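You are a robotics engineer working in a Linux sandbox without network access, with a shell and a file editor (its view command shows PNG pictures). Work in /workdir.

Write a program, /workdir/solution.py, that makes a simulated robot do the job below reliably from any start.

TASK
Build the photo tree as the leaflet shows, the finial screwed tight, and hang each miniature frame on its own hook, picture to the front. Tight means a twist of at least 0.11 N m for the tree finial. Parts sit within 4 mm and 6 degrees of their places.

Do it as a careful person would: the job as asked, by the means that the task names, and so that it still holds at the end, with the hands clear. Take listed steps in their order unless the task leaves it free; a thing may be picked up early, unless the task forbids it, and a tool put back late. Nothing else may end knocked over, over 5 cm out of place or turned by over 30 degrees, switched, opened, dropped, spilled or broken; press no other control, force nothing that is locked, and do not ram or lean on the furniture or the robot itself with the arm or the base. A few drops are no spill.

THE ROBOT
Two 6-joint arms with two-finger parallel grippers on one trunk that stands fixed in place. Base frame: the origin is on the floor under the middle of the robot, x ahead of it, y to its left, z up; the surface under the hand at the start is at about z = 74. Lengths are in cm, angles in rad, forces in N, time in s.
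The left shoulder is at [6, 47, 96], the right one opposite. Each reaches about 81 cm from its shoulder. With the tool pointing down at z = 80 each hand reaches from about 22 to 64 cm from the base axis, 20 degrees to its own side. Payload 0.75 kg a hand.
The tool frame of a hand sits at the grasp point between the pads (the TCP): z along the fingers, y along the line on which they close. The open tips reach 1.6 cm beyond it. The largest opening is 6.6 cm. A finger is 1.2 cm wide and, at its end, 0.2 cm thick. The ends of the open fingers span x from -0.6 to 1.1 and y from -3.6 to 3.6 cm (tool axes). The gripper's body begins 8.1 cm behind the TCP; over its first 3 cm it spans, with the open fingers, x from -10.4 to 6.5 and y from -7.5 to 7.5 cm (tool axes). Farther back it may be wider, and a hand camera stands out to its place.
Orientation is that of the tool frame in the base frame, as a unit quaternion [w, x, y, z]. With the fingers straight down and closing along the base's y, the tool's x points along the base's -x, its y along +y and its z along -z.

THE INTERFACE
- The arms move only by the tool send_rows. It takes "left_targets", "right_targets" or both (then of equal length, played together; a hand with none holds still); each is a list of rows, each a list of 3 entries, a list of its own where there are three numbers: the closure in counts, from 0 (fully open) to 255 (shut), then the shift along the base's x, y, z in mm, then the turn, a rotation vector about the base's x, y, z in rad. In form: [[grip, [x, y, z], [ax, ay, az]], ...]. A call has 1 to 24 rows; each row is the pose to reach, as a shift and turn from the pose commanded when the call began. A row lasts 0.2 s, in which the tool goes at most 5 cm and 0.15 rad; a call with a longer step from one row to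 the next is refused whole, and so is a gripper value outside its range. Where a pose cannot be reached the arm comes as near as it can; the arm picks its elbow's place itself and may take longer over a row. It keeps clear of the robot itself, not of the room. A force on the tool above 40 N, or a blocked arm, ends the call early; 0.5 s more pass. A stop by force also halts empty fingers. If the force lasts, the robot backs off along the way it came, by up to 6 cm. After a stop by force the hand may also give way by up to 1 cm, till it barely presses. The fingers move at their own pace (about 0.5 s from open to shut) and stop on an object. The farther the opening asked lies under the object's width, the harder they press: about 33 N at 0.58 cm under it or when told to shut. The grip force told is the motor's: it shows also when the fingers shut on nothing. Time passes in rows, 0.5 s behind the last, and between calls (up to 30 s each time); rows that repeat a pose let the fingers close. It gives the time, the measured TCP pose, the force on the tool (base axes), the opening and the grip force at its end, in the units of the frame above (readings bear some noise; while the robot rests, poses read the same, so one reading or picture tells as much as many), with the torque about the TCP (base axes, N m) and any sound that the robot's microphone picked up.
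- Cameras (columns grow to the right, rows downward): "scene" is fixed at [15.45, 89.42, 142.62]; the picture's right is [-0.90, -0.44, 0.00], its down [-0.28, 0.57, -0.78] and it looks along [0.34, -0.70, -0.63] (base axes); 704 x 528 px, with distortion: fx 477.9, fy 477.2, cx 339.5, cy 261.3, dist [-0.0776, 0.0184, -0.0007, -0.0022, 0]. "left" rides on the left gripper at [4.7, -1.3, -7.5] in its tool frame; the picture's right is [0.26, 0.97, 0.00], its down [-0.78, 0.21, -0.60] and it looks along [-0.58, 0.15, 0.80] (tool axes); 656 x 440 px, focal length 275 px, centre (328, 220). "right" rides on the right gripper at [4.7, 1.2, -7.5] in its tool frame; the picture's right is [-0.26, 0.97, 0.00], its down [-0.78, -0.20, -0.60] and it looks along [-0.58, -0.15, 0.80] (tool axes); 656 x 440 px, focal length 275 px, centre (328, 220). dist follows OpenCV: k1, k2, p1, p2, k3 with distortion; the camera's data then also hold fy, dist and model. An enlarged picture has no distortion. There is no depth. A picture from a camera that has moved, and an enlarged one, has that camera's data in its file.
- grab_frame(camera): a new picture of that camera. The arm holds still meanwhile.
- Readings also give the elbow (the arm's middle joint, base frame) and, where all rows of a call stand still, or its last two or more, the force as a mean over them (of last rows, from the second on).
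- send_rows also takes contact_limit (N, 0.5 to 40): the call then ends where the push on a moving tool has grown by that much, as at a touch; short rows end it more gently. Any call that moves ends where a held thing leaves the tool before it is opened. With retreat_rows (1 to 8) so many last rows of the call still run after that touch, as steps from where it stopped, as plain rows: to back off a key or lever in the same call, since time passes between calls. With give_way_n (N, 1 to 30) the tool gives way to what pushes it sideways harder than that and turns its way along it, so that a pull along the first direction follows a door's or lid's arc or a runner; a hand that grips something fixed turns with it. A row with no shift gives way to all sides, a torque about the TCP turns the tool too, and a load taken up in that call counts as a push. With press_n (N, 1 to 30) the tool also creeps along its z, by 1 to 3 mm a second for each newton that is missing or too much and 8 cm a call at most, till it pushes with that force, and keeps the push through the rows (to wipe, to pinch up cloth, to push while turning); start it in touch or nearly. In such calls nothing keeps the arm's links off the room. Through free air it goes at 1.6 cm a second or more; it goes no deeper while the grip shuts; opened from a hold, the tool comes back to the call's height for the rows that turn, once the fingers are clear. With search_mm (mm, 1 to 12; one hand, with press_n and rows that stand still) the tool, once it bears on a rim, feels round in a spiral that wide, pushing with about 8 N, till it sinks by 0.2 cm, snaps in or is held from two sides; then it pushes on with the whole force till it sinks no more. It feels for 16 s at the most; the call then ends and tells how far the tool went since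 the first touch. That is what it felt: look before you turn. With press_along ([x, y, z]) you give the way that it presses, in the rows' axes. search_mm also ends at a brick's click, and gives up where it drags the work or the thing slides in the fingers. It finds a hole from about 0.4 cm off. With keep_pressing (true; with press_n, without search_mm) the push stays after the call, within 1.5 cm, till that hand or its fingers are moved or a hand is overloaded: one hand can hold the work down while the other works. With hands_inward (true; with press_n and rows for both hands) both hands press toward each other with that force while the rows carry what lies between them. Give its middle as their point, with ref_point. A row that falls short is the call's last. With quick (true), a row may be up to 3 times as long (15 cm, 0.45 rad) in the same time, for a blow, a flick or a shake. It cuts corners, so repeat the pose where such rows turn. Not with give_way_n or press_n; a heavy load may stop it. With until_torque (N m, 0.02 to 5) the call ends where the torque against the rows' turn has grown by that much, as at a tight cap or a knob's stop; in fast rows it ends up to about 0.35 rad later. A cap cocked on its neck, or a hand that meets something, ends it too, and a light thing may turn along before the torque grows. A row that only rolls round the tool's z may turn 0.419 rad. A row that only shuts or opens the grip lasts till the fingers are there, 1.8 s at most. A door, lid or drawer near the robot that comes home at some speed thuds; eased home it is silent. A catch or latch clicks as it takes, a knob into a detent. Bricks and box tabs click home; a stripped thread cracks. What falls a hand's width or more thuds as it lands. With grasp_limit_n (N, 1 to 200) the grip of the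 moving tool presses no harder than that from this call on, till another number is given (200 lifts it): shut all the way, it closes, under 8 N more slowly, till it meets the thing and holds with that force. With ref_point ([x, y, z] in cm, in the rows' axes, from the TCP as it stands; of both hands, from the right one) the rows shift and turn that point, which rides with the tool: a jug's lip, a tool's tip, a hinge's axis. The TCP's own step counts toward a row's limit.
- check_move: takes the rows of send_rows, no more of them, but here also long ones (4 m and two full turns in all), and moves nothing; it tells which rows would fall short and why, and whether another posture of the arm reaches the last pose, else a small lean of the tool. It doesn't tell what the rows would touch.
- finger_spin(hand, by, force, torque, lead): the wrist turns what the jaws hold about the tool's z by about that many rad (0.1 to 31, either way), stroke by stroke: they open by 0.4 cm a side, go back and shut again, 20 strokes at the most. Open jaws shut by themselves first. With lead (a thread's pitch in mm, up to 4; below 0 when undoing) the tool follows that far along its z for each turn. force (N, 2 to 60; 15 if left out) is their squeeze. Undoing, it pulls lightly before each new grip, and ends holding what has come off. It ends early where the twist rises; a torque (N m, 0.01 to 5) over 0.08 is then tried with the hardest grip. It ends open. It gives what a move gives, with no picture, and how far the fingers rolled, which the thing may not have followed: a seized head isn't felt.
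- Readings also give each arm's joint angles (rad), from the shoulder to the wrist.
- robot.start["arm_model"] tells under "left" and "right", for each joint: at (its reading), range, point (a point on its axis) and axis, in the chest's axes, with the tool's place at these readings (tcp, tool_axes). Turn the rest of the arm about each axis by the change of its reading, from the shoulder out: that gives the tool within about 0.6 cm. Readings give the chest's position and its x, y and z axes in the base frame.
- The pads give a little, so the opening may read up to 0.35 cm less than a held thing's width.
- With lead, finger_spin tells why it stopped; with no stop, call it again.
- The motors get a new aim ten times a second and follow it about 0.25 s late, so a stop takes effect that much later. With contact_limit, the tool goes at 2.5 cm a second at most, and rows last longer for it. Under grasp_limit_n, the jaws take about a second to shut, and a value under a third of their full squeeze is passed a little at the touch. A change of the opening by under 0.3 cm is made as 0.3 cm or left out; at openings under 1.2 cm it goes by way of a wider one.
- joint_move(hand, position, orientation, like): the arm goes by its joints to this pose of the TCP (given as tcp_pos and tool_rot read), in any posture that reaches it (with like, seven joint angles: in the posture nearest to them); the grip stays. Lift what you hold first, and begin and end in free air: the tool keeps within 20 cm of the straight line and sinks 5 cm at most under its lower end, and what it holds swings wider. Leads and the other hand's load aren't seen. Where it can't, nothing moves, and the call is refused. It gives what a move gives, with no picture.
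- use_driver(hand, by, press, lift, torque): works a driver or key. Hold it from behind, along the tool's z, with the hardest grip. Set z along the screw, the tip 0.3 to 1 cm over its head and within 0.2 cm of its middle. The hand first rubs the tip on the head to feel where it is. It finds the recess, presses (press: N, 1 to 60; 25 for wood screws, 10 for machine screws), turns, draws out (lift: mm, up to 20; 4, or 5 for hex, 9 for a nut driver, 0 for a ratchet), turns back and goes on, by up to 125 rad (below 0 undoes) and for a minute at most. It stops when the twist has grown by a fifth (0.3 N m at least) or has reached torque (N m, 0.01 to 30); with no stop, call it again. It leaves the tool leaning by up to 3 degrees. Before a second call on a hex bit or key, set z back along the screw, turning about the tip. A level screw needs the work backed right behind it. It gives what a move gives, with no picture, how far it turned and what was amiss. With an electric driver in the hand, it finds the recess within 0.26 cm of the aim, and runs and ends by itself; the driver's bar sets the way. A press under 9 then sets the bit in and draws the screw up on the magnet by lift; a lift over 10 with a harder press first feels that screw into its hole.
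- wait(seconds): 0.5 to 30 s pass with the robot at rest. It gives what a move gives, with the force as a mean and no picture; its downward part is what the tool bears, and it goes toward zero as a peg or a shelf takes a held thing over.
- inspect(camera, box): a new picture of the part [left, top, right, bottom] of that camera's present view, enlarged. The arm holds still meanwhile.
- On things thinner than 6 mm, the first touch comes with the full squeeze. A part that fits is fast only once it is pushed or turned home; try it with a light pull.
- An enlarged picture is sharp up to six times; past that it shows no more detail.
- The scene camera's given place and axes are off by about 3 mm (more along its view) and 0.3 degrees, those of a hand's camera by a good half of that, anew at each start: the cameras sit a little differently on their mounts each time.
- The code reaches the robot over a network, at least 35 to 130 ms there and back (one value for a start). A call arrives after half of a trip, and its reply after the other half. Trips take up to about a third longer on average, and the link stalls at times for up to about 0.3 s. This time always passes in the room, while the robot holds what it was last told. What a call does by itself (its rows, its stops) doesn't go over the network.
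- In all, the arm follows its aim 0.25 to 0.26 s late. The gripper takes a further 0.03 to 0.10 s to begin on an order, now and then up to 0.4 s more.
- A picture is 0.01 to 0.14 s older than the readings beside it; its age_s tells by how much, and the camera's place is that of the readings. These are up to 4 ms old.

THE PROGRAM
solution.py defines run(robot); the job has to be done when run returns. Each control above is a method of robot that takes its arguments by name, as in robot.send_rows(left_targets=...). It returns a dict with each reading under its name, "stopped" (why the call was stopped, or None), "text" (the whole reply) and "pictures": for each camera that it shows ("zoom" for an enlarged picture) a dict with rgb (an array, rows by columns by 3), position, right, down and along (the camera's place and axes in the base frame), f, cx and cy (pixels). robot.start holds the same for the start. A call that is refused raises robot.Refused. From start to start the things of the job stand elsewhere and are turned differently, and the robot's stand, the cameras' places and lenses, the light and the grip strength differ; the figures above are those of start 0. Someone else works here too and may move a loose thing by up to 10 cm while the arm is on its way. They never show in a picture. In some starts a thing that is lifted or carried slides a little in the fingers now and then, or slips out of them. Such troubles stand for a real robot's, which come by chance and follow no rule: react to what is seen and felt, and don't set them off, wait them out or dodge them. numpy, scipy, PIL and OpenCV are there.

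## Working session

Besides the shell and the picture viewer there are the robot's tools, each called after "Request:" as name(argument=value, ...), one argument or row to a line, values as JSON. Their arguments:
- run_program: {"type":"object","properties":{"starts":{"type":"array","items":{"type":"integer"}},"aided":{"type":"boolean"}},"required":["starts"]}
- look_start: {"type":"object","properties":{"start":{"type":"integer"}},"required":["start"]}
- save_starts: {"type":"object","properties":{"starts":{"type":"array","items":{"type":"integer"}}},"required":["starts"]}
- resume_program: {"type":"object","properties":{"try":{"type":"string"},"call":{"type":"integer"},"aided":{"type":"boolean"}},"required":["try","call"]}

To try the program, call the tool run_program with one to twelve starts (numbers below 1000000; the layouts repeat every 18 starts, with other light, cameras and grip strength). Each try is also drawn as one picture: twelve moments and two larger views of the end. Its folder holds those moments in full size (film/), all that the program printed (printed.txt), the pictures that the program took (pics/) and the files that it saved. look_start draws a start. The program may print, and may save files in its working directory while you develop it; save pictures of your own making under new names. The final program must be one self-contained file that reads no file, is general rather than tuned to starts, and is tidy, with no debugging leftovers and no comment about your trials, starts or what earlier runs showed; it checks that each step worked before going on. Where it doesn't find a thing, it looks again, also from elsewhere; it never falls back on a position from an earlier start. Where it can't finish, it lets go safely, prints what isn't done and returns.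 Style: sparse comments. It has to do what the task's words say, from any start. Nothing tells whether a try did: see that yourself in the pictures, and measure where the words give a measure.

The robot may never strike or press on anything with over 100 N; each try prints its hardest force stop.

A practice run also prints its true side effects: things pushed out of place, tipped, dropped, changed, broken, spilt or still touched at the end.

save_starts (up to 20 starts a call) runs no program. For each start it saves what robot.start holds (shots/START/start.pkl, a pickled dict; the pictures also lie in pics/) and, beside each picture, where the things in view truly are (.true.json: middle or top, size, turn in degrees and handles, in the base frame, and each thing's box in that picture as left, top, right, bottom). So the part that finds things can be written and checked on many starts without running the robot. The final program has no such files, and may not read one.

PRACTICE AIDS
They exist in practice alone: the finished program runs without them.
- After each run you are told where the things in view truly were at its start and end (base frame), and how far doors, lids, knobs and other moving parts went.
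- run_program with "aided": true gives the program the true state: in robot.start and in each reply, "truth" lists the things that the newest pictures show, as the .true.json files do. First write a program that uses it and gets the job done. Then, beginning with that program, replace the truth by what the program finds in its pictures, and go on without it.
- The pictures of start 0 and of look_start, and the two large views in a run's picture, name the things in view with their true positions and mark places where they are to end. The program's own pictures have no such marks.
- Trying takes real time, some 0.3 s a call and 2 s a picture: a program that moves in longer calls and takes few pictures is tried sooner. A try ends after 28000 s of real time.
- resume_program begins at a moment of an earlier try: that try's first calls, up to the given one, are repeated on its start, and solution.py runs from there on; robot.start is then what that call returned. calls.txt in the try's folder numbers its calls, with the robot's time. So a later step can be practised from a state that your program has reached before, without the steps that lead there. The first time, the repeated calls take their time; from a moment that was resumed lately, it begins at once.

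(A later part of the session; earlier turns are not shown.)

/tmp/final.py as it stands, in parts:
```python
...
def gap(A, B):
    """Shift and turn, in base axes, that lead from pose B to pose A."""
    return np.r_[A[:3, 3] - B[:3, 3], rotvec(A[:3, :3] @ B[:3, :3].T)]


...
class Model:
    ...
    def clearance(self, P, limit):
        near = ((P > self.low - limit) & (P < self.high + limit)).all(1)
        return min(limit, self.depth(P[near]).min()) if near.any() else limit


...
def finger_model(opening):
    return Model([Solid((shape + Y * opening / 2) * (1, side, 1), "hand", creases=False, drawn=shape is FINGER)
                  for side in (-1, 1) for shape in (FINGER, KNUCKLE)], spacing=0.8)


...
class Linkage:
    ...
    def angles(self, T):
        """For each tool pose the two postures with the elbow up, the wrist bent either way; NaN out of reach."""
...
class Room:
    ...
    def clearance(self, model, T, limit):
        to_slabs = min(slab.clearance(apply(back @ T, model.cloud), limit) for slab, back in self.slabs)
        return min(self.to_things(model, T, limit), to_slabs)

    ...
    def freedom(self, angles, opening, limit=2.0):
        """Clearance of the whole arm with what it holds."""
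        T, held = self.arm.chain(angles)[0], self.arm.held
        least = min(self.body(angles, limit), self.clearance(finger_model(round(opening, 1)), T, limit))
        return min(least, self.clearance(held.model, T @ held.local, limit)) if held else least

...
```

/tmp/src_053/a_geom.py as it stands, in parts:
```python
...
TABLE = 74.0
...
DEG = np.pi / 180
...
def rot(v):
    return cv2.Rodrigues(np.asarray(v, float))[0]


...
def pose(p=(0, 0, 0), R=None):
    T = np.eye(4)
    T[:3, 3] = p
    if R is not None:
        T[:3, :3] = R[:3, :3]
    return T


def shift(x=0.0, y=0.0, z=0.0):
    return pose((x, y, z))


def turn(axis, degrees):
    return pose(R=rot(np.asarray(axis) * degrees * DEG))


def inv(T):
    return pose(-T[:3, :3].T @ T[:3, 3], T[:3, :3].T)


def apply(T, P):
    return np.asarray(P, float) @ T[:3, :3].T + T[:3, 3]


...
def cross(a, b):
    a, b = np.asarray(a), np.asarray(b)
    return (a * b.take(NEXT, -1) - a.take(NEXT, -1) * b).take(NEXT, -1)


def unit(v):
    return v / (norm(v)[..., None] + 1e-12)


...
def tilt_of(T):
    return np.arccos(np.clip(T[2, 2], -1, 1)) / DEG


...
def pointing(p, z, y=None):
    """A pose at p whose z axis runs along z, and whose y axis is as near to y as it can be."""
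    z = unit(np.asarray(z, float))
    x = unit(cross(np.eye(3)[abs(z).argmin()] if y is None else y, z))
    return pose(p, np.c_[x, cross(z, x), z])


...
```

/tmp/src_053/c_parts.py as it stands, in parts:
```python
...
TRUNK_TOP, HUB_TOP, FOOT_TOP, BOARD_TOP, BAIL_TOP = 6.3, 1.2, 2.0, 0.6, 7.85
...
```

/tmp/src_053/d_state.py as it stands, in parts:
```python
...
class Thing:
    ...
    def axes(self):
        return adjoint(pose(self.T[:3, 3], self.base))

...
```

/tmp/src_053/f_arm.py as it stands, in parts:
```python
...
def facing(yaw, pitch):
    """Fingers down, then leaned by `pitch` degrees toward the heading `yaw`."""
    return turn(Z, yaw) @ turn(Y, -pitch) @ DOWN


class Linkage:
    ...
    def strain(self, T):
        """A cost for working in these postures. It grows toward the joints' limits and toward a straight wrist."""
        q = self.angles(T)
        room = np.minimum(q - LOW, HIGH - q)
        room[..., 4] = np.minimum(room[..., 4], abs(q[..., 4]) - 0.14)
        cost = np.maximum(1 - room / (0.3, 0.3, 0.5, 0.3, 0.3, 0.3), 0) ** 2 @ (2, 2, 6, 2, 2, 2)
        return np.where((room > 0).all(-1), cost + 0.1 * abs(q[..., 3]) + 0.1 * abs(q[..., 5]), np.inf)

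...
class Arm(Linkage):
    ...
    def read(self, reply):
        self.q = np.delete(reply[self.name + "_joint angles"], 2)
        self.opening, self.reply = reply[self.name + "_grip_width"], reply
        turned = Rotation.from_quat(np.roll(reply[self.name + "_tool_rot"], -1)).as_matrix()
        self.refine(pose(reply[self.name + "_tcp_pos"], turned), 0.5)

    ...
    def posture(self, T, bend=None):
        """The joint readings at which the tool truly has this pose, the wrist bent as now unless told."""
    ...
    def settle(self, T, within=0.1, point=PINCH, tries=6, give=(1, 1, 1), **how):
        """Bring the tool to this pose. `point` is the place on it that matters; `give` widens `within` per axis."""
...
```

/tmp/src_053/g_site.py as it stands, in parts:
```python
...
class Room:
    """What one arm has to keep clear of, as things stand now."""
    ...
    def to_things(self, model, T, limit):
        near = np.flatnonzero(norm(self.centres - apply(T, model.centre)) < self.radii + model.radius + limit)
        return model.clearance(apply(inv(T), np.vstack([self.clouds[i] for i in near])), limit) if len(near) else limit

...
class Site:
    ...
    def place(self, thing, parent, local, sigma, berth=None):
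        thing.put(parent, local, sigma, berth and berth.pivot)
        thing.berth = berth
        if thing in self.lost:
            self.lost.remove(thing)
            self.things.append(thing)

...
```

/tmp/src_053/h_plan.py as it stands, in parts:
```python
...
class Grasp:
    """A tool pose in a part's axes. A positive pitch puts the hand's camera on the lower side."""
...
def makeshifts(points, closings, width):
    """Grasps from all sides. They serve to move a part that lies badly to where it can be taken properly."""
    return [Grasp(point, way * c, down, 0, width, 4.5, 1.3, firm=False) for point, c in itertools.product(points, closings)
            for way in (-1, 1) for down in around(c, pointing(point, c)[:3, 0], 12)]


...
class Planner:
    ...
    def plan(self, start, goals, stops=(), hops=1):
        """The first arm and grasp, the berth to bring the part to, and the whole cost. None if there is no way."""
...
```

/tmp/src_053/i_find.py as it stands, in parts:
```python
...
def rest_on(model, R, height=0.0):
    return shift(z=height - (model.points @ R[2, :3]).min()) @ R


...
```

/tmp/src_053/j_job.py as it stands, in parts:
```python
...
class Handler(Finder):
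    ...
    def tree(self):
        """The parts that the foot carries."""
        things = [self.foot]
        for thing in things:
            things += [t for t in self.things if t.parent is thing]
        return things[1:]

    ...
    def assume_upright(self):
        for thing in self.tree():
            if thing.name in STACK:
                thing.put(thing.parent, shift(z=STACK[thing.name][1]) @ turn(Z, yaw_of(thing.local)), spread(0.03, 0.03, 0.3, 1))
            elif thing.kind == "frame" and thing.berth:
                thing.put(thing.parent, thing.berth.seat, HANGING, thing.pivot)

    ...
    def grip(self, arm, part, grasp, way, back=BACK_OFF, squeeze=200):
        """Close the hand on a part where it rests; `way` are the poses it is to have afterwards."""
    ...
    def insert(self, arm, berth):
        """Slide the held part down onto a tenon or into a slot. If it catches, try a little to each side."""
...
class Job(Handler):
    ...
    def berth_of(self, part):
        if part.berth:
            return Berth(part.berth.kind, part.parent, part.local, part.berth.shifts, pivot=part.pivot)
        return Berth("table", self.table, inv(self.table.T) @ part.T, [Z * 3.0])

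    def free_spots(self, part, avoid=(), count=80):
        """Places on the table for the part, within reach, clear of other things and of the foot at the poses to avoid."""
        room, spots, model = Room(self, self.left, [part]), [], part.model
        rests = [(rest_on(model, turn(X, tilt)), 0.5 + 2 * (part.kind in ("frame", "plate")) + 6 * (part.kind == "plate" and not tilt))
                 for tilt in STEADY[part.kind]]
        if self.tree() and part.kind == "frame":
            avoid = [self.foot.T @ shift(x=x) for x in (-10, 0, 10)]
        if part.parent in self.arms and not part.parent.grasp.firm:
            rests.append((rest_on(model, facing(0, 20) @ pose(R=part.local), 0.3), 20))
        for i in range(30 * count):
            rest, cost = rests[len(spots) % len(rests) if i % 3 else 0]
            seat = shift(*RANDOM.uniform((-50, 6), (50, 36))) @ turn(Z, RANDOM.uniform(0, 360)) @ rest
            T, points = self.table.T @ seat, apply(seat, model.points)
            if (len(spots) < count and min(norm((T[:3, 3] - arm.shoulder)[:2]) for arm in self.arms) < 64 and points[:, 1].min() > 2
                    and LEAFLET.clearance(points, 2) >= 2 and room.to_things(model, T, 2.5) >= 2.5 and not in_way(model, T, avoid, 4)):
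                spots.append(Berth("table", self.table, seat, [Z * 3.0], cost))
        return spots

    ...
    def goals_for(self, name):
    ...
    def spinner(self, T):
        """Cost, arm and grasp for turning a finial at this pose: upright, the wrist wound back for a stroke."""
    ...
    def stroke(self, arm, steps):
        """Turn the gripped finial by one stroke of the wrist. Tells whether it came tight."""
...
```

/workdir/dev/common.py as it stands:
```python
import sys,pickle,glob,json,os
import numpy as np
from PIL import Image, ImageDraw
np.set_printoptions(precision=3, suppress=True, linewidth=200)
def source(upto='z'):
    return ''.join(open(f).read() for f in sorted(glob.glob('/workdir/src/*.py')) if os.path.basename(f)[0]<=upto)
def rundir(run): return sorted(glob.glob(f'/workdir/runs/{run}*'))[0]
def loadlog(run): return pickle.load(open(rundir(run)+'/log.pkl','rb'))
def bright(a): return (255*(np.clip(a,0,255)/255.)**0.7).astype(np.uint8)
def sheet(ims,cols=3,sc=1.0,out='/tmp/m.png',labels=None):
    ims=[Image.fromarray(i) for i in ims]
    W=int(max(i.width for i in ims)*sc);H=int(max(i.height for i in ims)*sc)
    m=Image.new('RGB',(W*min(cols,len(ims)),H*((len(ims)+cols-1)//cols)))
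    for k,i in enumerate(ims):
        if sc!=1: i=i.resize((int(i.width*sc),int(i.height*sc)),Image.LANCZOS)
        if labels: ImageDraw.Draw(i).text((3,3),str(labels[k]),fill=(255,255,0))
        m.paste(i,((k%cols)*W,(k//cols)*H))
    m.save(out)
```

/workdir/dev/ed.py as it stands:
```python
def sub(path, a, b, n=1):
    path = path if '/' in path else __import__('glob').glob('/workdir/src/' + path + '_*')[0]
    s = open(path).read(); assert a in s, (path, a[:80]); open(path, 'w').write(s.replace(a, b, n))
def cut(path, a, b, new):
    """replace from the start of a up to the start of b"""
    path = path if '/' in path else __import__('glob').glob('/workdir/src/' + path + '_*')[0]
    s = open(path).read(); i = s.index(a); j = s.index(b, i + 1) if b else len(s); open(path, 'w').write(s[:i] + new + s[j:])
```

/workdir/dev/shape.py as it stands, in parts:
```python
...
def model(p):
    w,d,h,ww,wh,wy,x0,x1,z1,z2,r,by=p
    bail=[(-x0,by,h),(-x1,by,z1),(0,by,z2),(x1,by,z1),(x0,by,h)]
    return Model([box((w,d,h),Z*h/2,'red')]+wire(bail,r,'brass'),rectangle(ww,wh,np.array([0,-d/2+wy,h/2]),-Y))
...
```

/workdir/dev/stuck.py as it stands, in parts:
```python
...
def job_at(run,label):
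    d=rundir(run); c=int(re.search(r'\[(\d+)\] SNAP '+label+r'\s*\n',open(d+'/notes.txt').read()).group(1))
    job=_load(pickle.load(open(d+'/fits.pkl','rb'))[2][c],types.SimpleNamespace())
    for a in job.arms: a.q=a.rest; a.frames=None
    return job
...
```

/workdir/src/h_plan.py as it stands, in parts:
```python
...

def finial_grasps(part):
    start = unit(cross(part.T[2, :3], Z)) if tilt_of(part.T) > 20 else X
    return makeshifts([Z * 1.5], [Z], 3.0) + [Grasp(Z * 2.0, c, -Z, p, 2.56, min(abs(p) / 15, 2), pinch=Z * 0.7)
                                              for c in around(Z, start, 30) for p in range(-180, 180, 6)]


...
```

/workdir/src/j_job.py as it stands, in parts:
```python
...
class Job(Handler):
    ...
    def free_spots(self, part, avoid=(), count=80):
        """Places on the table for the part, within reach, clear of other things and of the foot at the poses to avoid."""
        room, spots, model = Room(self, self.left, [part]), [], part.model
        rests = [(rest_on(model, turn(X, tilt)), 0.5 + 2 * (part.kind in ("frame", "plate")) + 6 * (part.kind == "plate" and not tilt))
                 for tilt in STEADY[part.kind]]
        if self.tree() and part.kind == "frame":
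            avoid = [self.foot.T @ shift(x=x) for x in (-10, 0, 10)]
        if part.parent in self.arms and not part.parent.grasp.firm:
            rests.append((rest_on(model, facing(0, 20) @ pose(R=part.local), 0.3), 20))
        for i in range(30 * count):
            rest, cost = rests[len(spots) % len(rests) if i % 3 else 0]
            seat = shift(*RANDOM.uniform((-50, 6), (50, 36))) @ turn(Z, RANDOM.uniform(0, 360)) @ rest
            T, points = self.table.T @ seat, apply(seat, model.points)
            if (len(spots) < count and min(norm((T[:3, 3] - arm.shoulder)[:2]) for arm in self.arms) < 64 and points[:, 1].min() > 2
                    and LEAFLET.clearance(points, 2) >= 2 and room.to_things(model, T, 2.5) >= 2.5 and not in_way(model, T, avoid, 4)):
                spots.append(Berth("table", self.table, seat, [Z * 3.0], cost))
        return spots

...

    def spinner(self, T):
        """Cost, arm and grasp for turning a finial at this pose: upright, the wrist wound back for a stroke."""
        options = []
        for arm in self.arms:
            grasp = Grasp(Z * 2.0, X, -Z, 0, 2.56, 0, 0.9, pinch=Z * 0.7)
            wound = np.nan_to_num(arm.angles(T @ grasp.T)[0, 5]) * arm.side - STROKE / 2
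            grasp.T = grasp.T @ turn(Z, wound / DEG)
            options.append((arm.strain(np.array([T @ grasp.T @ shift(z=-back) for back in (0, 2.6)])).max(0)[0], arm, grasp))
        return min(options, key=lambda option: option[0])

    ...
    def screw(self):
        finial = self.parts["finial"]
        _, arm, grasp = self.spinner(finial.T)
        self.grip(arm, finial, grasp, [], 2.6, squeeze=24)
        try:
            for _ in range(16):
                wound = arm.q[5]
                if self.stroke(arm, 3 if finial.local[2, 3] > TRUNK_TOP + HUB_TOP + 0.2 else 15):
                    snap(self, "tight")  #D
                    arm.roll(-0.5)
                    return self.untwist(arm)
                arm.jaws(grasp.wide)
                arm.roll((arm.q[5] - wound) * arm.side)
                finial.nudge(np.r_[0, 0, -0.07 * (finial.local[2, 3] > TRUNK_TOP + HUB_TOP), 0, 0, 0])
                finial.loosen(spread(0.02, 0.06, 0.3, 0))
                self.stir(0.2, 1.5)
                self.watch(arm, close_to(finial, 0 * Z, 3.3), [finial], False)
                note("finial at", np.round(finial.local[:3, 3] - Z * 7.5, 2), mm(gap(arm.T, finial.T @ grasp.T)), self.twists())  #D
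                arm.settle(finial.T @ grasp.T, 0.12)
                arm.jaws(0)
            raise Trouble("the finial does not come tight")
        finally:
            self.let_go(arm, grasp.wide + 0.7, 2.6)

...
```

```bash
cd /workdir; grep -l "SNAP inspected" runs/04[67]*/notes.txt runs/051*/notes.txt; grep -n "FINAL" runs/04[67]*/notes.txt | head -40; sed -n 60,140p src/a_geom.py; python3 - <<'E'
import sys; sys.path.insert(0,'dev')
from ed import *
sub('j','''    def spinner(self, T):
        """Cost, arm and grasp for turning a finial at this pose: upright, the wrist wound back for a stroke."""
        options = []
        for arm in self.arms:
            grasp = Grasp(Z * 2.0, X, -Z, 0, 2.56, 0, 0.9, pinch=Z * 0.7)
''','''    def spinner(self, T, leans=(0,)):
        """Cost, arm and grasp for turning a finial at this pose: from above, the wrist wound back for a stroke.

        The hand may lean toward its shoulder by one of these angles, to reach a stem that has tipped away."""
        options = []
        for arm, lean in itertools.product(self.arms, leans):
            down = rot(unit(cross(Z, apply(inv(T), arm.shoulder))) * lean * DEG) @ -Z
            grasp = Grasp(Z * 2.0, unit(cross(Y, down)), down, 0, 2.56, lean / 3, 0.9, pinch=Z * 0.7)
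''')
sub('j','''            options.append((arm.strain(np.array([T @ grasp.T @ shift(z=-back) for back in (0, 2.6)])).max(0)[0], arm, grasp))
''','''            strain = arm.strain(np.array([T @ grasp.T @ shift(z=-back) for back in (0, 2.6)])).max(0)[0]
            options.append((strain + grasp.cost, arm, grasp))
''')
E
cat > /tmp/t1.py <<'E'
exec(open('/workdir/dev/stuck.py').read())
import glob
job=job_at('046_start55','finial')
foot=job.foot.T
print(foot[:3,3])
for base in ((38.3,8.4),(36.0,3.6),(41.5,10.7),(39.6,12.9)):
  for tilt in (0,4,8):
    out=[]
    for d in range(0,360,45):
        way=rot(Z*d*DEG)@X
        T=pose((*base,76.5))@pose(R=rot(cross(Z,way)*tilt*DEG))@shift(z=22.0)@turn(Z,-70)
        c0=job.spinner(T)[0]
        c,arm,g=job.spinner(T,(0,4,8,12,16))
        out.append(f"{c0:.1f}/{c:.1f}{arm.name[0]}{g.cost*3:.0f}")
    print(base,tilt,out)
E
python3 /tmp/t1.py
```

```text
runs/046_start54/notes.txt
runs/046_start55/notes.txt
runs/046_start56/notes.txt
runs/046_start64/notes.txt
runs/046_start67/notes.txt
runs/046_start69/notes.txt
runs/046_start70/notes.txt
runs/046_start71/notes.txt
runs/046_start75/notes.txt
runs/047_start59/notes.txt
runs/047_start60/notes.txt
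runs/047_start61/notes.txt
runs/047_start62/notes.txt
runs/047_start63/notes.txt
runs/047_start65/notes.txt
runs/047_start73/notes.txt
runs/047_start76/notes.txt
runs/047_start84/notes.txt
runs/047_start86/notes.txt
runs/051_start83/notes.txt
runs/046_start54/notes.txt:452:[1021] FINAL [-0.01  0.02] [-1.16 -0.54 -1.35] [[0.0, 0.0], [-0.0, 0.0], [0.0, 0.0], [1.0, -0.0], [-0.0, 0.0], [-1.0, 0.0]] 15
runs/046_start55/notes.txt:366:[856] FINAL [-0.06 -0.05] [-1.49  0.49  0.31] [[4.0, -2.0], [-0.0, -1.0], [0.0, -1.0], [-0.0, -0.0], [-1.0, -0.0], [-2.0, 0.0]] 15
runs/046_start56/notes.txt:362:[911] FINAL [ 0.03 -0.02] [0.96 1.54 0.04] [[3.0, -2.0], [-2.0, -0.0], [-1.0, 0.0], [-0.0, -1.0], [1.0, -1.0], [-1.0, 0.0]] 15
runs/046_start64/notes.txt:407:[977] FINAL [ 0.04 -0.03] [3.73 2.45 0.75] [[-1.0, -1.0], [-0.0, -0.0], [1.0, -0.0], [-0.0, -1.0], [-1.0, -0.0], [-1.0, -1.0]] 15
runs/046_start64/notes.txt:423:[1025] FINAL [0.08 0.01] [ 0.   -0.36  0.55] [[-1.0, -0.0], [-0.0, 0.0], [-2.0, 2.0], [0.0, 0.0], [-8.0, -9.0], [-6.0, -0.0]] 15
runs/046_start64/notes.txt:449:[1099] FINAL [0.03 0.03] [ 0.05 -0.14  0.95] [[-1.0, -0.0], [-0.0, 0.0], [-2.0, 2.0], [0.0, -0.0], [1.0, -0.0], [-1.0, -0.0]] 15
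runs/046_start67/notes.txt:394:[998] FINAL [-2.21 -2.14] [-0.02 -1.67 -4.1 ] [[5.0, 0.0], [4.0, -0.0], [-3.0, 5.0], [2.0, -1.0], [2.0, 0.0], [0.0, -1.0]] 15
runs/046_start67/notes.txt:405:[1032] FINAL [ 0.01 -0.01] [ 0.43 -1.09 -0.41] [[0.0, -0.0], [0.0, -1.0], [-6.0, 3.0], [-1.0, -1.0], [-1.0, -0.0], [-1.0, -1.0]] 15
runs/046_start67/notes.txt:419:[1068] FINAL [ 0.02 -0.02] [-0.03 -4.65 -4.71] [[0.0, -0.0], [0.0, -0.0], [-6.0, 3.0], [-1.0, -1.0], [-2.0, -0.0], [-1.0, -0.0]] 15
runs/046_start67/notes.txt:432:[1106] FINAL [-0.03 -0.06] [0.71 0.59 0.73] [[1.0, -0.0], [0.0, -0.0], [-6.0, 2.0], [-1.0, -1.0], [-2.0, -0.0], [-1.0, -1.0]] 15
runs/046_start67/notes.txt:446:[1143] FINAL [-0.02 -0.06] [ 0.37 -1.8  -1.79] [[1.0, -0.0], [0.0, -1.0], [-4.0, 2.0], [-1.0, -1.0], [-2.0, -0.0], [-1.0, -0.0]] 15
runs/046_start69/notes.txt:399:[1037] FINAL [ 0.03 -0.1 ] [-0.76 -0.08 -0.78] [[1.0, -0.0], [-2.0, -0.0], [-0.0, -0.0], [1.0, -0.0], [0.0, -0.0], [0.0, -0.0]] 15
runs/046_start70/notes.txt:431:[978] FINAL [-0.1   0.03] [1.12 2.32 1.84] [[3.0, -2.0], [-2.0, -1.0], [-0.0, -1.0], [0.0, -1.0], [1.0, -0.0], [-1.0, -0.0]] 15
runs/046_start71/notes.txt:379:[908] FINAL [ 0.02 -0.03] [-0.76 -2.71 -1.09] [[1.0, -0.0], [-0.0, -0.0], [-2.0, 3.0], [0.0, -2.0], [1.0, -0.0], [0.0, -0.0]] 15
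runs/046_start75/notes.txt:390:[908] FINAL [ 0.04 -0.07] [-0.09 -1.96 -2.42] [[-1.0, -0.0], [0.0, -0.0], [-2.0, 0.0], [-1.0, -7.0], [-0.0, 0.0], [-1.0, 0.0]] 15
runs/046_start75/notes.txt:404:[948] FINAL [-0.04 -0.06] [ 0.49 -0.27 -2.49] [[-1.0, -0.0], [0.0, -0.0], [-5.0, 0.0], [-1.0, 0.0], [-1.0, 0.0], [-1.0, 0.0]] 15
runs/046_start75/notes.txt:418:[989] FINAL [-0.03 -0.04] [ 0.2  -1.72 -3.95] [[-1.0, -0.0], [0.0, -1.0], [-2.0, 1.0], [-1.0, -0.0], [-0.0, -0.0], [-0.0, 0.0]] 15
runs/046_start75/notes.txt:429:[1021] FINAL [-0.   -0.04] [ 0.25 -1.64 -0.03] [[-1.0, -0.0], [0.0, -0.0], [-2.0, 1.0], [-1.0, -0.0], [0.0, -0.0], [-2.0, 0.0]] 15
runs/047_start59/notes.txt:441:[1017] FINAL [-0.08  0.05] [-6.01 -6.64 -6.5 ] [[-7.0, 3.0], [-1.0, -0.0], [1.0, -1.0], [0.0, -1.0], [1.0, 0.0], [-2.0, -1.0]] 15
runs/047_start59/notes.txt:457:[1064] FINAL [-0.04  0.03] [-1.45  1.05 -0.2 ] [[-7.0, 2.0], [0.0, -0.0], [1.0, -0.0], [-2.0, -2.0], [1.0, 0.0], [-3.0, -1.0]] 15
runs/047_start59/notes.txt:471:[1100] FINAL [-0.02  0.03] [-4.13 -1.58 -2.84] [[-7.0, 2.0], [-1.0, -0.0], [1.0, -0.0], [-2.0, -2.0], [1.0, 0.0], [-3.0, -1.0]] 15
runs/047_start59/notes.txt:488:[1150] FINAL [ 0.01 -0.02] [ 0.   -1.09 -0.41] [[-7.0, 2.0], [-1.0, -1.0], [1.0, -0.0], [-3.0, -3.0], [-0.0, -0.0], [-2.0, -1.0]] 15
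runs/047_start59/notes.txt:502:[1183] FINAL [0.02 0.01] [-2.8  -3.79 -3.01] [[-8.0, 2.0], [-1.0, -1.0], [1.0, -0.0], [-3.0, -3.0], [-0.0, -0.0], [-3.0, -1.0]] 15
runs/047_start59/notes.txt:519:[1233] FINAL [0.02 0.02] [-1.89  0.23 -0.1 ] [[-7.0, 1.0], [-1.0, -0.0], [1.0, -0.0], [-3.0, -3.0], [-0.0, -0.0], [-2.0, -1.0]] 15
runs/047_start60/notes.txt:477:[1078] FINAL [0.08 0.06] [-3.34 -1.66  0.67] [[2.0, -1.0], [-0.0, -0.0], [-0.0, -0.0], [1.0, -0.0], [0.0, -0.0], [-0.0, -0.0]] 15
runs/047_start61/notes.txt:505:[1134] FINAL [-0.02  0.06] [-1.28  0.42 -0.11] [[2.0, -1.0], [0.0, -0.0], [-2.0, -0.0], [-0.0, -1.0], [-0.0, 1.0], [-1.0, 0.0]] 15
runs/047_start62/notes.txt:392:[918] FINAL [-0.01 -0.04] [1.14 1.25 1.36] [[1.0, -0.0], [-0.0, -0.0], [-0.0, -3.0], [0.0, -0.0], [-1.0, -0.0], [-1.0, -1.0]] 15
runs/047_start63/notes.txt:402:[929] FINAL [ 0.06 -0.03] [-0.01  1.11  0.55] [[4.0, -1.0], [-0.0, -0.0], [-0.0, -0.0], [-1.0, -1.0], [-1.0, -0.0], [-2.0, -0.0]] 15
runs/047_start65/notes.txt:388:[945] FINAL [-0.04 -0.09] [-0.48 -0.68 -1.1 ] [[1.0, -0.0], [-0.0, -1.0], [0.0, -0.0], [0.0, -0.0], [-0.0, -1.0], [0.0, -0.0]] 15
runs/047_start73/notes.txt:430:[935] FINAL [0.06 0.01] [-0.23 -2.78 -2.65] [[2.0, -0.0], [-0.0, -0.0], [-1.0, 2.0], [2.0, -3.0], [-0.0, 0.0], [-2.0, -0.0]] 15
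runs/047_start76/notes.txt:347:[864] FINAL [0.02 0.01] [ 0.36 -0.94 -0.5 ] [[2.0, -1.0], [-0.0, -1.0], [-0.0, 0.0], [1.0, -0.0], [1.0, 0.0], [-2.0, -0.0]] 15
runs/047_start84/notes.txt:442:[1046] FINAL [-2.16 -2.12] [-2.13 -0.19 -2.57] [[-0.0, 1.0], [1.0, 1.0], [-2.0, 7.0], [-2.0, -3.0], [-3.0, -0.0], [-1.0, -1.0]] 15
runs/047_start84/notes.txt:455:[1087] FINAL [ 0.12 -0.02] [-1.16  1.8   0.65] [[-4.0, 0.0], [-4.0, -0.0], [-4.0, 7.0], [10.0, 5.0], [-6.0, -1.0], [-1.0, 0.0]] 15
runs/047_start84/notes.txt:508:[1230] FINAL [-0.13 -2.19] [-1.73 -0.65 -2.15] [[0.0, 1.0], [-1.0, 9.0], [-8.0, -0.0], [-8.0, -0.0], [-8.0, -0.0], [-0.0, 0.0]] 15
runs/047_start84/notes.txt:519:[1266] FINAL [0.11 0.  ] [-1.68 -0.43 -0.78] [[-4.0, 1.0], [-2.0, 5.0], [-8.0, -1.0], [-8.0, -0.0], [-8.0, -1.0], [-8.0, -0.0]] 15
runs/047_start84/notes.txt:569:[1414] FINAL [0.04 0.04] [-1.6   2.08  2.71] [[-2.0, 1.0], [-1.0, 1.0], [-2.0, 1.0], [-4.0, -2.0], [-0.0, 0.0], [-0.0, 2.0]] 15
runs/047_start86/notes.txt:361:[943] FINAL [-0.01 -0.02] [-2.71 -2.19 -0.24] [[3.0, -1.0], [-0.0, -0.0], [0.0, -0.0], [-0.0, -0.0], [-0.0, -0.0], [-0.0, -0.0]] 15
def shift(x=0.0, y=0.0, z=0.0):
    return pose((x, y, z))


def turn(axis, degrees):
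    return pose(R=rot(np.asarray(axis) * degrees * DEG))


def inv(T):
    return pose(-T[:3, :3].T @ T[:3, 3], T[:3, :3].T)


def apply(T, P):
    return np.asarray(P, float) @ T[:3, :3].T + T[:3, 3]


def norm(v):
    return np.sqrt(np.square(v).sum(-1))


def cross(a, b):
    a, b = np.asarray(a), np.asarray(b)
    return (a * b.take(NEXT, -1) - a.take(NEXT, -1) * b).take(NEXT, -1)


def unit(v):
    return v / (norm(v)[..., None] + 1e-12)


def gap(A, B):
    """Shift and turn, in base axes, that lead from pose B to pose A."""
    return np.r_[A[:3, 3] - B[:3, 3], rotvec(A[:3, :3] @ B[:3, :3].T)]


def nudged(T, d):
    return pose(T[:3, 3] + d[:3], rot(d[3:]) @ T[:3, :3])


def skew(v):
    return np.array([[0, -v[2], v[1]], [v[2], 0, -v[0]], [-v[1], v[0], 0]])


def adjoint(T):
    A = np.zeros((6, 6))
    A[:3, :3] = A[3:, 3:] = T[:3, :3]
    A[:3, 3:] = skew(T[:3, 3]) @ T[:3, :3]
    return A


def yaw_of(T):
    return np.arctan2(T[1, 0], T[0, 0]) / DEG


def tilt_of(T):
    return np.arccos(np.clip(T[2, 2], -1, 1)) / DEG


def wrap(degrees, period=360.0):
    return (degrees + period / 2) % period - period / 2


def levelled(T):
    return pose(T[:3, 3]) @ turn(Z, yaw_of(T))


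def plumb(T, pivot):
    """The pose T, levelled about a point of its own if one is given."""
    return T if pivot is None else levelled(T @ pose(pivot)) @ pose(-pivot)


def pointing(p, z, y=None):
    """A pose at p whose z axis runs along z, and whose y axis is as near to y as it can be."""
    z = unit(np.asarray(z, float))
    x = unit(cross(np.eye(3)[abs(z).argmin()] if y is None else y, z))
    return pose(p, np.c_[x, cross(z, x), z])


def grid(*axes):
    return np.array(list(itertools.product(*axes)), float)


[37.47  8.22 74.01]
(38.3, 8.4) 0 ['0.2/0.2l0', '0.2/0.2l0', '0.2/0.2l0', '0.2/0.2l0', '0.2/0.2l0', '0.2/0.2l0', '0.2/0.2l0', '0.2/0.2l0']
(38.3, 8.4) 4 ['2.0/1.7l4', '0.2/0.2l0', '0.2/0.2l0', '0.2/0.2l0', '0.2/0.2l0', '0.3/0.3l0', '3.0/1.8l4', '6.7/2.4l4']
(38.3, 8.4) 8 ['inf/3.2l8', '0.2/0.2l0', '0.2/0.2l0', '0.2/0.2l0', '0.2/0.2l0', '0.4/0.4l0', 'inf/4.0l8', 'inf/5.0l12']
(36.0, 3.6) 0 ['2.5/1.8l4', '2.5/1.8l4', '2.5/1.8l4', '2.5/1.8l4', '2.5/1.8l4', '2.5/1.8l4', '2.5/1.8l4', '2.5/1.8l4']
(36.0, 3.6) 4 ['inf/3.2l8', '1.4/1.4l0', '0.2/0.2l0', '0.2/0.2l0', '0.4/0.4l0', '5.1/2.2l4', 'inf/4.1l8', 'inf/4.4l12']
(36.0, 3.6) 8 ['inf/4.8l12', '0.9/0.9l0', '0.2/0.2l0', '0.2/0.2l0', '0.2/0.2l0', '1.5/1.5r0', '3.2/1.9r4', 'inf/5.4r12']
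(41.5, 10.7) 0 ['0.3/0.3l0', '0.3/0.3l0', '0.3/0.3l0', '0.3/0.3l0', '0.3/0.3l0', '0.3/0.3l0', '0.3/0.3l0', '0.3/0.3l0']
(41.5, 10.7) 4 ['3.7/2.0l4', '0.3/0.3l0', '0.2/0.2l0', '0.2/0.2l0', '0.2/0.2l0', '0.3/0.3l0', '3.9/2.0l4', 'inf/3.0l8']
(41.5, 10.7) 8 ['inf/4.0l8', '0.4/0.4l0', '0.2/0.2l0', '0.2/0.2l0', '0.2/0.2l0', '0.4/0.4l0', 'inf/4.2l8', 'inf/5.6l16']
(39.6, 12.9) 0 ['0.2/0.2l0', '0.2/0.2l0', '0.2/0.2l0', '0.2/0.2l0', '0.2/0.2l0', '0.2/0.2l0', '0.2/0.2l0', '0.2/0.2l0']
(39.6, 12.9) 4 ['0.2/0.2l0', '0.2/0.2l0', '0.2/0.2l0', '0.2/0.2l0', '0.2/0.2l0', '0.2/0.2l0', '0.2/0.2l0', '0.5/0.5l0']
(39.6, 12.9) 8 ['2.2/1.7l4', '0.2/0.2l0', '0.2/0.2l0', '0.2/0.2l0', '0.2/0.2l0', '0.2/0.2l0', '2.4/1.7l4', 'inf/3.1l8']
```

```bash
cd /workdir; python3 - <<'E'
import sys; sys.path.insert(0,'dev')
from ed import *
sub('j','Grasp(Z * 2.0, unit(cross(Y, down)), down, 0, 2.56, lean / 3, 0.9, pinch=Z * 0.7)','Grasp(Z * 2.0, X, down, 0, 2.56, lean, 0.9, pinch=Z * 0.7)')
sub('j','''        _, arm, grasp = self.spinner(finial.T)
        self.grip(arm, finial, grasp, [], 2.6, squeeze=24)
        try:
            tool = inv(finial.T) @ arm.T
            self.assume_upright()
            arm.settle(finial.T @ tool, 0.15, tries=3, touching=True)
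''','''        _, arm, grasp = self.spinner(finial.T, range(0, 17, 4))
        self.grip(arm, finial, grasp, [], 2.6, squeeze=24)
        try:
            pads = inv(finial.T) @ arm.T @ shift(z=0.7)
            self.assume_upright()
            arm.settle(finial.T @ pointing(pads[:3, 3], -Z, pads[:3, 1]) @ shift(z=-0.7), 0.15, tries=3, touching=True)
''')
E
cat > /tmp/t2.py <<'E'
exec(open('/workdir/dev/stuck.py').read())
import sys
run=sys.argv[1]
job=job_at(run,'finial')
fin=job.parts['finial']
rng=np.random.default_rng(1)
res=[]
for k in range(6):
    p=apply(job.branch_board.T,(rng.uniform(-8,8),rng.uniform(-8,0),0))
    job.place(fin,None,pose((p[0],p[1],TABLE+BOARD_TOP))@turn(Z,rng.uniform(0,360))@rest_on(fin.model,turn(X,180+rng.normal()*1)@turn(Y,rng.normal()*1)),np.zeros(6))
    if Room(job,job.left,[fin]).to_things(fin.model,shift(z=1)@fin.T,1)<0.3: continue
    stops=[]; goals=job.goals_for('finial'); t=time.time()
    f=job.plan(fin,goals,stops)
    if not f: res.append('NONE0'); continue
    arm,g,b,c=f
    T=job.berth_of(fin).way[-1]@g.T; arm.q=arm.posture(T,arm.strain(T).argmin()); arm.frames=None
    out=[]
    G=g.T.copy()
    for j in range(3):
        fin.parent,fin.local,fin.pivot=arm,inv(G)@turn(Z,rng.normal()*12)@turn(X,rng.normal()*3)@turn(Y,rng.normal()*3),None; arm.held,arm.grasp=fin,g
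        f=job.plan(fin,goals,[])
        out.append('%.0f'%f[-1] if f else 'NONE')
    arm.held=None; arm.q=arm.rest; arm.frames=None
    res.append((np.round(p[:2]).tolist(),round(c,1),out,round(time.time()-t)))
print(run,res)
E
nproc; for r in 046_start55 046_start56 047_start60 047_start62; do python3 /tmp/t2.py $r & done; wait
```

```text
2
047_start60 ['NONE0', ([52.0, 29.0], np.float64(19.8), ['NONE', '19', 'NONE'], 24), 'NONE0', ([50.0, 20.0], np.float64(19.0), ['17', '18', '14'], 13), ([51.0, 35.0], np.float64(17.8), ['NONE', '17', '14'], 17), 'NONE0']
047_start62 ['NONE0', ([41.0, 37.0], np.float64(21.6), ['NONE', '18', 'NONE'], 33), 'NONE0', ([41.0, 28.0], np.float64(19.8), ['17', '19', '17'], 16), ([39.0, 42.0], np.float64(20.1), ['NONE', '17', '17'], 17), 'NONE0']
046_start56 ['NONE0', ([43.0, 29.0], np.float64(27.5), ['NONE', '22', 'NONE'], 25), 'NONE0', ([42.0, 20.0], np.float64(24.9), ['30', '32', '35'], 30), ([42.0, 35.0], np.float64(23.9), ['NONE', '31', '23'], 15), 'NONE0']
046_start55 [([41.0, 41.0], np.float64(34.1), ['NONE', 'NONE', '30'], 31), ([37.0, 44.0], np.float64(21.4), ['18', 'NONE', 'NONE'], 29), ([42.0, 46.0], np.float64(29.6), ['29', '16', '26'], 23), 'NONE0', ([34.0, 37.0], np.float64(21.9), ['17', 'NONE', 'NONE'], 17), ([39.0, 49.0], np.float64(23.5), ['26', 'NONE', '21'], 10)]
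```

```bash
cd /workdir; python3 - <<'E'
import sys; sys.path.insert(0,'dev')
from ed import *
sub('h','''def finial_grasps(part):
    start = unit(cross(part.T[2, :3], Z)) if tilt_of(part.T) > 20 else X
    return makeshifts([Z * 1.5], [Z], 3.0) + [Grasp(Z * 2.0, c, -Z, p, 2.56, min(abs(p) / 15, 2), pinch=Z * 0.7)
                                              for c in around(Z, start, 30) for p in range(-180, 180, 6)]
''','''def level_across(part):
    """A level direction across a round part, in its own axes."""
    return unit(cross(part.T[2, :3], Z)) if 20 < tilt_of(part.T) < 160 else X


def finial_grasps(part):
    return makeshifts([Z * 1.5], [Z], 3.0) + [Grasp(Z * 2.0, c, -Z, p, 2.56, min(abs(p) / 15, 2), pinch=Z * 0.7)
                                              for c in around(Z, level_across(part), 30) for p in range(-180, 180, 6)]
''')
sub('j','''        if self.tree() and part.kind == "frame":
            avoid''','''        if part.kind == "finial":
            # It is round, so it can lie on whichever side leaves the jaws level.
            held = part.parent in self.arms
            closings = around(Z, part.local[1, :3] if held else level_across(part), 30 if tilt_of(part.T) > 160 and not held else 180)
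            rests[1:] = [(rests[1][0] @ turn(Z, -np.arctan2(y, x) / DEG), 0.5) for x, y, _ in closings]
        if self.tree() and part.kind == "frame":
            avoid''')
E
for r in 046_start55 046_start56 047_start60 047_start62; do python3 /tmp/t2.py $r & done; wait; grep -n "^FINIAL" -A3 src/c_parts.py
```

```text
047_start60 [([53.0, 28.0], np.float64(14.2), ['13', '12', '12'], 10), ([49.0, 31.0], np.float64(14.4), ['12', 'NONE', '13'], 20), ([53.0, 33.0], np.float64(19.5), ['17', '17', '15'], 16), ([47.0, 27.0], np.float64(13.3), ['12', '24', '13'], 9), ([51.0, 22.0], np.float64(13.2), ['12', 'NONE', '11'], 20), ([49.0, 34.0], np.float64(13.5), ['11', 'NONE', '12'], 21)]
047_start62 [([42.0, 35.0], np.float64(14.4), ['13', '13', '13'], 13), ([37.0, 38.0], np.float64(13.3), ['11', 'NONE', '11'], 21), ([41.0, 41.0], np.float64(14.6), ['8', '12', '11'], 10), ([36.0, 34.0], np.float64(13.8), ['10', '12', '12'], 10), ([42.0, 30.0], np.float64(13.9), ['12', 'NONE', '13'], 23), ([37.0, 41.0], np.float64(13.9), ['12', 'NONE', '12'], 24)]
046_start56 [([44.0, 27.0], np.float64(19.2), ['NONE', '30', '23'], 28), ([41.0, 31.0], np.float64(23.2), ['24', 'NONE', '16'], 23), ([45.0, 33.0], np.float64(21.0), ['18', '16', '16'], 26), 'NONE0', ([37.0, 24.0], np.float64(32.5), ['34', 'NONE', 'NONE'], 19), ([42.0, 36.0], np.float64(23.3), ['24', 'NONE', 'NONE'], 12)]
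046_start55 [([41.0, 41.0], np.float64(16.0), ['13', '21', '21'], 19), ([37.0, 44.0], np.float64(16.4), ['14', 'NONE', '28'], 30), ([42.0, 46.0], np.float64(21.5), ['20', 'NONE', 'NONE'], 30), ([35.0, 40.0], np.float64(14.1), ['21', '24', '25'], 21), ([40.0, 35.0], np.float64(15.2), ['11', 'NONE', '13'], 10), ([38.0, 47.0], np.float64(15.5), ['13', 'NONE', '23'], 17)]
60:FINIAL = Model([drum(0, 1.11, 0.8, 0.8, "brass", ends=(True, False)), drum(2.95, 3.0, 0.76, 0.7, "brass", ends=(False, True)),
61-                lathe(((0.8, 1.11), (1.29, 1.49), (1.29, 2.54), (0.7, 3.0)), "brass", 32)], spacing=0.3)
62-PLATE = Model([box((6.0, 0.36, 2.8), Z * 1.4, "brass")])
63-PLAIN_TRUNK, THREADED_TRUNK = trunk_model(False), trunk_model(True)
```

```bash
cd /workdir; python3 - <<'E'
import sys; sys.path.insert(0,'dev')
from ed import *
cut('j','''        if part.kind == "finial":
            # It is round''','''        if self.tree() and part.kind == "frame":
            avoid''','''        if part.kind == "finial":
            # It is round, so it can lie on whichever side leaves the jaws level. Let go a little head down, it settles.
            held, inverted = part.parent in self.arms, tilt_of(part.T) > 160
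            closings = around(Z, part.local[1, :3] if held else level_across(part), 30 if inverted and not held else 180)
            rests[1:] = [(rest_on(model, turn(X, 90 + dip) @ turn(Z, -np.arctan2(y, x) / DEG)), 0.5 + dip)
                         for dip in (0, 10)[:1 + inverted] for x, y, _ in closings]
''')
E
for r in 046_start55 046_start56; do python3 /tmp/t2.py $r & done; wait
```

```text
046_start55 [([41.0, 41.0], np.float64(14.8), ['16', '13', '15'], 6), ([37.0, 44.0], np.float64(15.2), ['13', 'NONE', '28'], 18), ([42.0, 46.0], np.float64(14.6), ['9', '17', '11'], 5), ([35.0, 40.0], np.float64(16.5), ['13', '36', '14'], 8), ([40.0, 35.0], np.float64(17.4), ['23', '34', '16'], 9), ([38.0, 47.0], np.float64(20.5), ['28', 'NONE', '49'], 14)]
046_start56 [([44.0, 27.0], np.float64(36.8), ['36', 'NONE', 'NONE'], 12), ([41.0, 31.0], np.float64(26.8), ['NONE', 'NONE', '31'], 15), ([45.0, 33.0], np.float64(29.6), ['24', '48', '21'], 8), ([39.0, 27.0], np.float64(49.4), ['43', 'NONE', 'NONE'], 15), ([43.0, 22.0], np.float64(49.6), ['53', 'NONE', 'NONE'], 15), ([41.0, 33.0], np.float64(35.8), ['NONE', '66', '34'], 13)]
```

```bash
cd /workdir; python3 - <<'E'
import sys; sys.path.insert(0,'dev')
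from ed import *
cut('j','''        if part.kind == "finial":
            # It is round''','''        for i in range(30 * count):''','''        held, inverted = part.parent in self.arms, part.kind == "finial" and tilt_of(part.T) > 160
        if part.kind == "finial":
            # It is round, so it can lie on whichever side leaves the jaws level.
            closings = around(Z, part.local[1, :3] if held else level_across(part), 30 if inverted and not held else 180)
            rests[1:] = [(rests[1][0] @ turn(Z, -np.arctan2(y, x) / DEG), 0.5) for x, y, _ in closings]
        if self.tree() and part.kind == "frame":
            avoid = [self.foot.T @ shift(x=x) for x in (-10, 0, 10)]
        if held and (inverted or not part.parent.grasp.firm):
            rests.append((rest_on(model, facing(0, 20) @ pose(R=part.local), 0.3), 20))
''')
E
for r in 046_start55 046_start56; do python3 /tmp/t2.py $r & done; wait; sed -n '/def free_spots/,/return spots/p' src/j_job.py
```

```text
046_start55 [([41.0, 41.0], np.float64(16.0), ['21', '21', '21'], 9), ([37.0, 44.0], np.float64(16.1), ['17', '53', '18'], 10), ([42.0, 46.0], np.float64(21.5), ['29', '68', '65'], 12), ([35.0, 40.0], np.float64(18.9), ['13', '25', '15'], 7), ([40.0, 35.0], np.float64(17.3), ['21', 'NONE', '22'], 16), ([38.0, 47.0], np.float64(14.7), ['12', '54', '21'], 8)]
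046_start56 [([44.0, 27.0], np.float64(19.2), ['NONE', '68', '57'], 12), ([41.0, 31.0], np.float64(24.6), ['24', '55', '76'], 11), ([45.0, 33.0], np.float64(19.5), ['9', 'NONE', '16'], 10), ([39.0, 27.0], np.float64(29.0), ['114', '25', '30'], 11), ([43.0, 22.0], np.float64(22.9), ['61', 'NONE', '24'], 18), ([41.0, 33.0], np.float64(25.2), ['22', 'NONE', '69'], 11)]
    def free_spots(self, part, avoid=(), count=80):
        """Places on the table for the part, within reach, clear of other things and of the foot at the poses to avoid."""
        room, spots, model = Room(self, self.left, [part]), [], part.model
        rests = [(rest_on(model, turn(X, tilt)), 0.5 + 2 * (part.kind in ("frame", "plate")) + 6 * (part.kind == "plate" and not tilt))
                 for tilt in STEADY[part.kind]]
        held, inverted = part.parent in self.arms, part.kind == "finial" and tilt_of(part.T) > 160
        if part.kind == "finial":
            # It is round, so it can lie on whichever side leaves the jaws level.
            closings = around(Z, part.local[1, :3] if held else level_across(part), 30 if inverted and not held else 180)
            rests[1:] = [(rests[1][0] @ turn(Z, -np.arctan2(y, x) / DEG), 0.5) for x, y, _ in closings]
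        if self.tree() and part.kind == "frame":
            avoid = [self.foot.T @ shift(x=x) for x in (-10, 0, 10)]
        if held and (inverted or not part.parent.grasp.firm):
            rests.append((rest_on(model, facing(0, 20) @ pose(R=part.local), 0.3), 20))
        for i in range(30 * count):
            rest, cost = rests[len(spots) % len(rests) if i % 3 else 0]
            seat = shift(*RANDOM.uniform((-50, 6), (50, 36))) @ turn(Z, RANDOM.uniform(0, 360)) @ rest
            T, points = self.table.T @ seat, apply(seat, model.points)
            if (len(spots) < count and min(norm((T[:3, 3] - arm.shoulder)[:2]) for arm in self.arms) < 64 and points[:, 1].min() > 2
                    and LEAFLET.clearance(points, 2) >= 2 and room.to_things(model, T, 2.5) >= 2.5 and not in_way(model, T, avoid, 4)):
                spots.append(Berth("table", self.table, seat, [Z * 3.0], cost))
        return spots
```

```bash
cd /workdir; python3 dev/final.py; diff /tmp/solution_053.py solution.py; python3 -c "import ast;ast.parse(open('solution.py').read())"; cat > /tmp/t3.py <<'E'
exec(open('/workdir/dev/stuck.py').read())
job=job_at('046_start67','inspected')
fin=job.parts['finial']; print(fin.T[:3,3],tilt_of(fin.T),job.foot.T[:3,3])
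for leans in ((0,),range(0,17,4),(8,),(16,)):
    c,arm,g=job.spinner(fin.T,leans)
    T=fin.T@g.T
    pads=g.T@shift(z=0.7)
    up=pointing(pads[:3,3],-Z,pads[:3,1])@shift(z=-0.7)
    room=Room(job,arm,[fin])
    print(round(c,2),arm.name,g.cost,np.round(T[:3,2],2),np.round(arm.posture(T,0),2),mm(gap(up,g.T)),round(room.freedom(arm.angles(T)[0],g.wide),2), round(finger_model(round(g.wide,1)).clearance(apply(inv(g.T),fin.model.cloud),1),2))
E
python3 /tmp/t3.py
cat > /tmp/s110.py <<'E'
import sys; sys.path.insert(0,'dev')
from common import *
d='runs/053_start110'
n=lambda f:int(os.path.basename(f).split('_')[0])
fs=sorted(glob.glob(d+'/pics/*.png'),key=n)
fs=[f for f in fs if n(f)>740 and 'zoom' not in f][::2][-20:]
sheet([bright(np.array(Image.open(f).convert('RGB'))) for f in fs],5,0.55,'/tmp/m.png',[os.path.basename(f) for f in fs])
E
python3 /tmp/s110.py
```

```text
unused local foot_grasps {'part'}
used once run
used once __str__
attrs never read set()
undefined set()
2570 lines, longest 145
1463a1464,1468
> def level_across(part):
>     """A level direction across a round part, in its own axes."""
>     return unit(cross(part.T[2, :3], Z)) if 20 < tilt_of(part.T) < 160 else X
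> 
> 
1465d1469
<     start = unit(cross(part.T[2, :3], Z)) if tilt_of(part.T) > 20 else X
1467c1471
<                                               for c in around(Z, start, 30) for p in range(-180, 180, 6)]
---
>                                               for c in around(Z, level_across(part), 30) for p in range(-180, 180, 6)]
2195a2200,2204
>         held, inverted = part.parent in self.arms, part.kind == "finial" and tilt_of(part.T) > 160
>         if part.kind == "finial":
>             # It is round, so it can lie on whichever side leaves the jaws level.
>             closings = around(Z, part.local[1, :3] if held else level_across(part), 30 if inverted and not held else 180)
>             rests[1:] = [(rests[1][0] @ turn(Z, -np.arctan2(y, x) / DEG), 0.5) for x, y, _ in closings]
2198c2207
<         if part.parent in self.arms and not part.parent.grasp.firm:
---
>         if held and (inverted or not part.parent.grasp.firm):
2297,2298c2306,2309
<     def spinner(self, T):
<         """Cost, arm and grasp for turning a finial at this pose: upright, the wrist wound back for a stroke."""
---
>     def spinner(self, T, leans=(0,)):
>         """Cost, arm and grasp for turning a finial at this pose: from above, the wrist wound back for a stroke.
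> 
>         The hand may lean toward its shoulder by one of these angles, to reach a stem that has tipped away."""
2300,2301c2311,2313
<         for arm in self.arms:
<             grasp = Grasp(Z * 2.0, X, -Z, 0, 2.56, 0, 0.9, pinch=Z * 0.7)
---
>         for arm, lean in itertools.product(self.arms, leans):
>             down = rot(unit(cross(Z, apply(inv(T), arm.shoulder))) * lean * DEG) @ -Z
>             grasp = Grasp(Z * 2.0, X, down, 0, 2.56, lean, 0.9, pinch=Z * 0.7)
2304c2316,2317
<             options.append((arm.strain(np.array([T @ grasp.T @ shift(z=-back) for back in (0, 2.6)])).max(0)[0], arm, grasp))
---
>             strain = arm.strain(np.array([T @ grasp.T @ shift(z=-back) for back in (0, 2.6)])).max(0)[0]
>             options.append((strain + grasp.cost, arm, grasp))
2415c2428
<         _, arm, grasp = self.spinner(finial.T)
---
>         _, arm, grasp = self.spinner(finial.T, range(0, 17, 4))
2418c2431
<             tool = inv(finial.T) @ arm.T
---
>             pads = inv(finial.T) @ arm.T @ shift(z=0.7)
2420c2433
<             arm.settle(finial.T @ tool, 0.15, tries=3, touching=True)
---
>             arm.settle(finial.T @ pointing(pads[:3, 3], -Z, pads[:3, 1]) @ shift(z=-0.7), 0.15, tries=3, touching=True)
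[34.4   9.43 98.51] 12.004158177993279 [37.19  8.15 73.99]
0.22 left 0 [ 0.18 -0.1  -0.98] [ 0.97  0.23  1.45 -0.12  1.29  2.07] [0. 0. 0. 0. 0. 0.] 1.06 0.5
0.22 left 0 [ 0.18 -0.1  -0.98] [ 0.97  0.23  1.45 -0.12  1.29  2.07] [0. 0. 0. 0. 0. 0.] 1.06 0.5
8.22 left 8 [ 0.26 -0.21 -0.94] [ 0.97  0.14  1.6  -0.13  1.09  2.06] [ 0.9  0.4  0.1 -2.9  7.4  0.2] 0.87 0.46
16.22 left 16 [ 0.33 -0.32 -0.89] [ 0.97  0.07  1.74 -0.15  0.89  2.06] [ 1.8  0.7  0.3 -6.  14.8  0.9] 0.62 0.45
```

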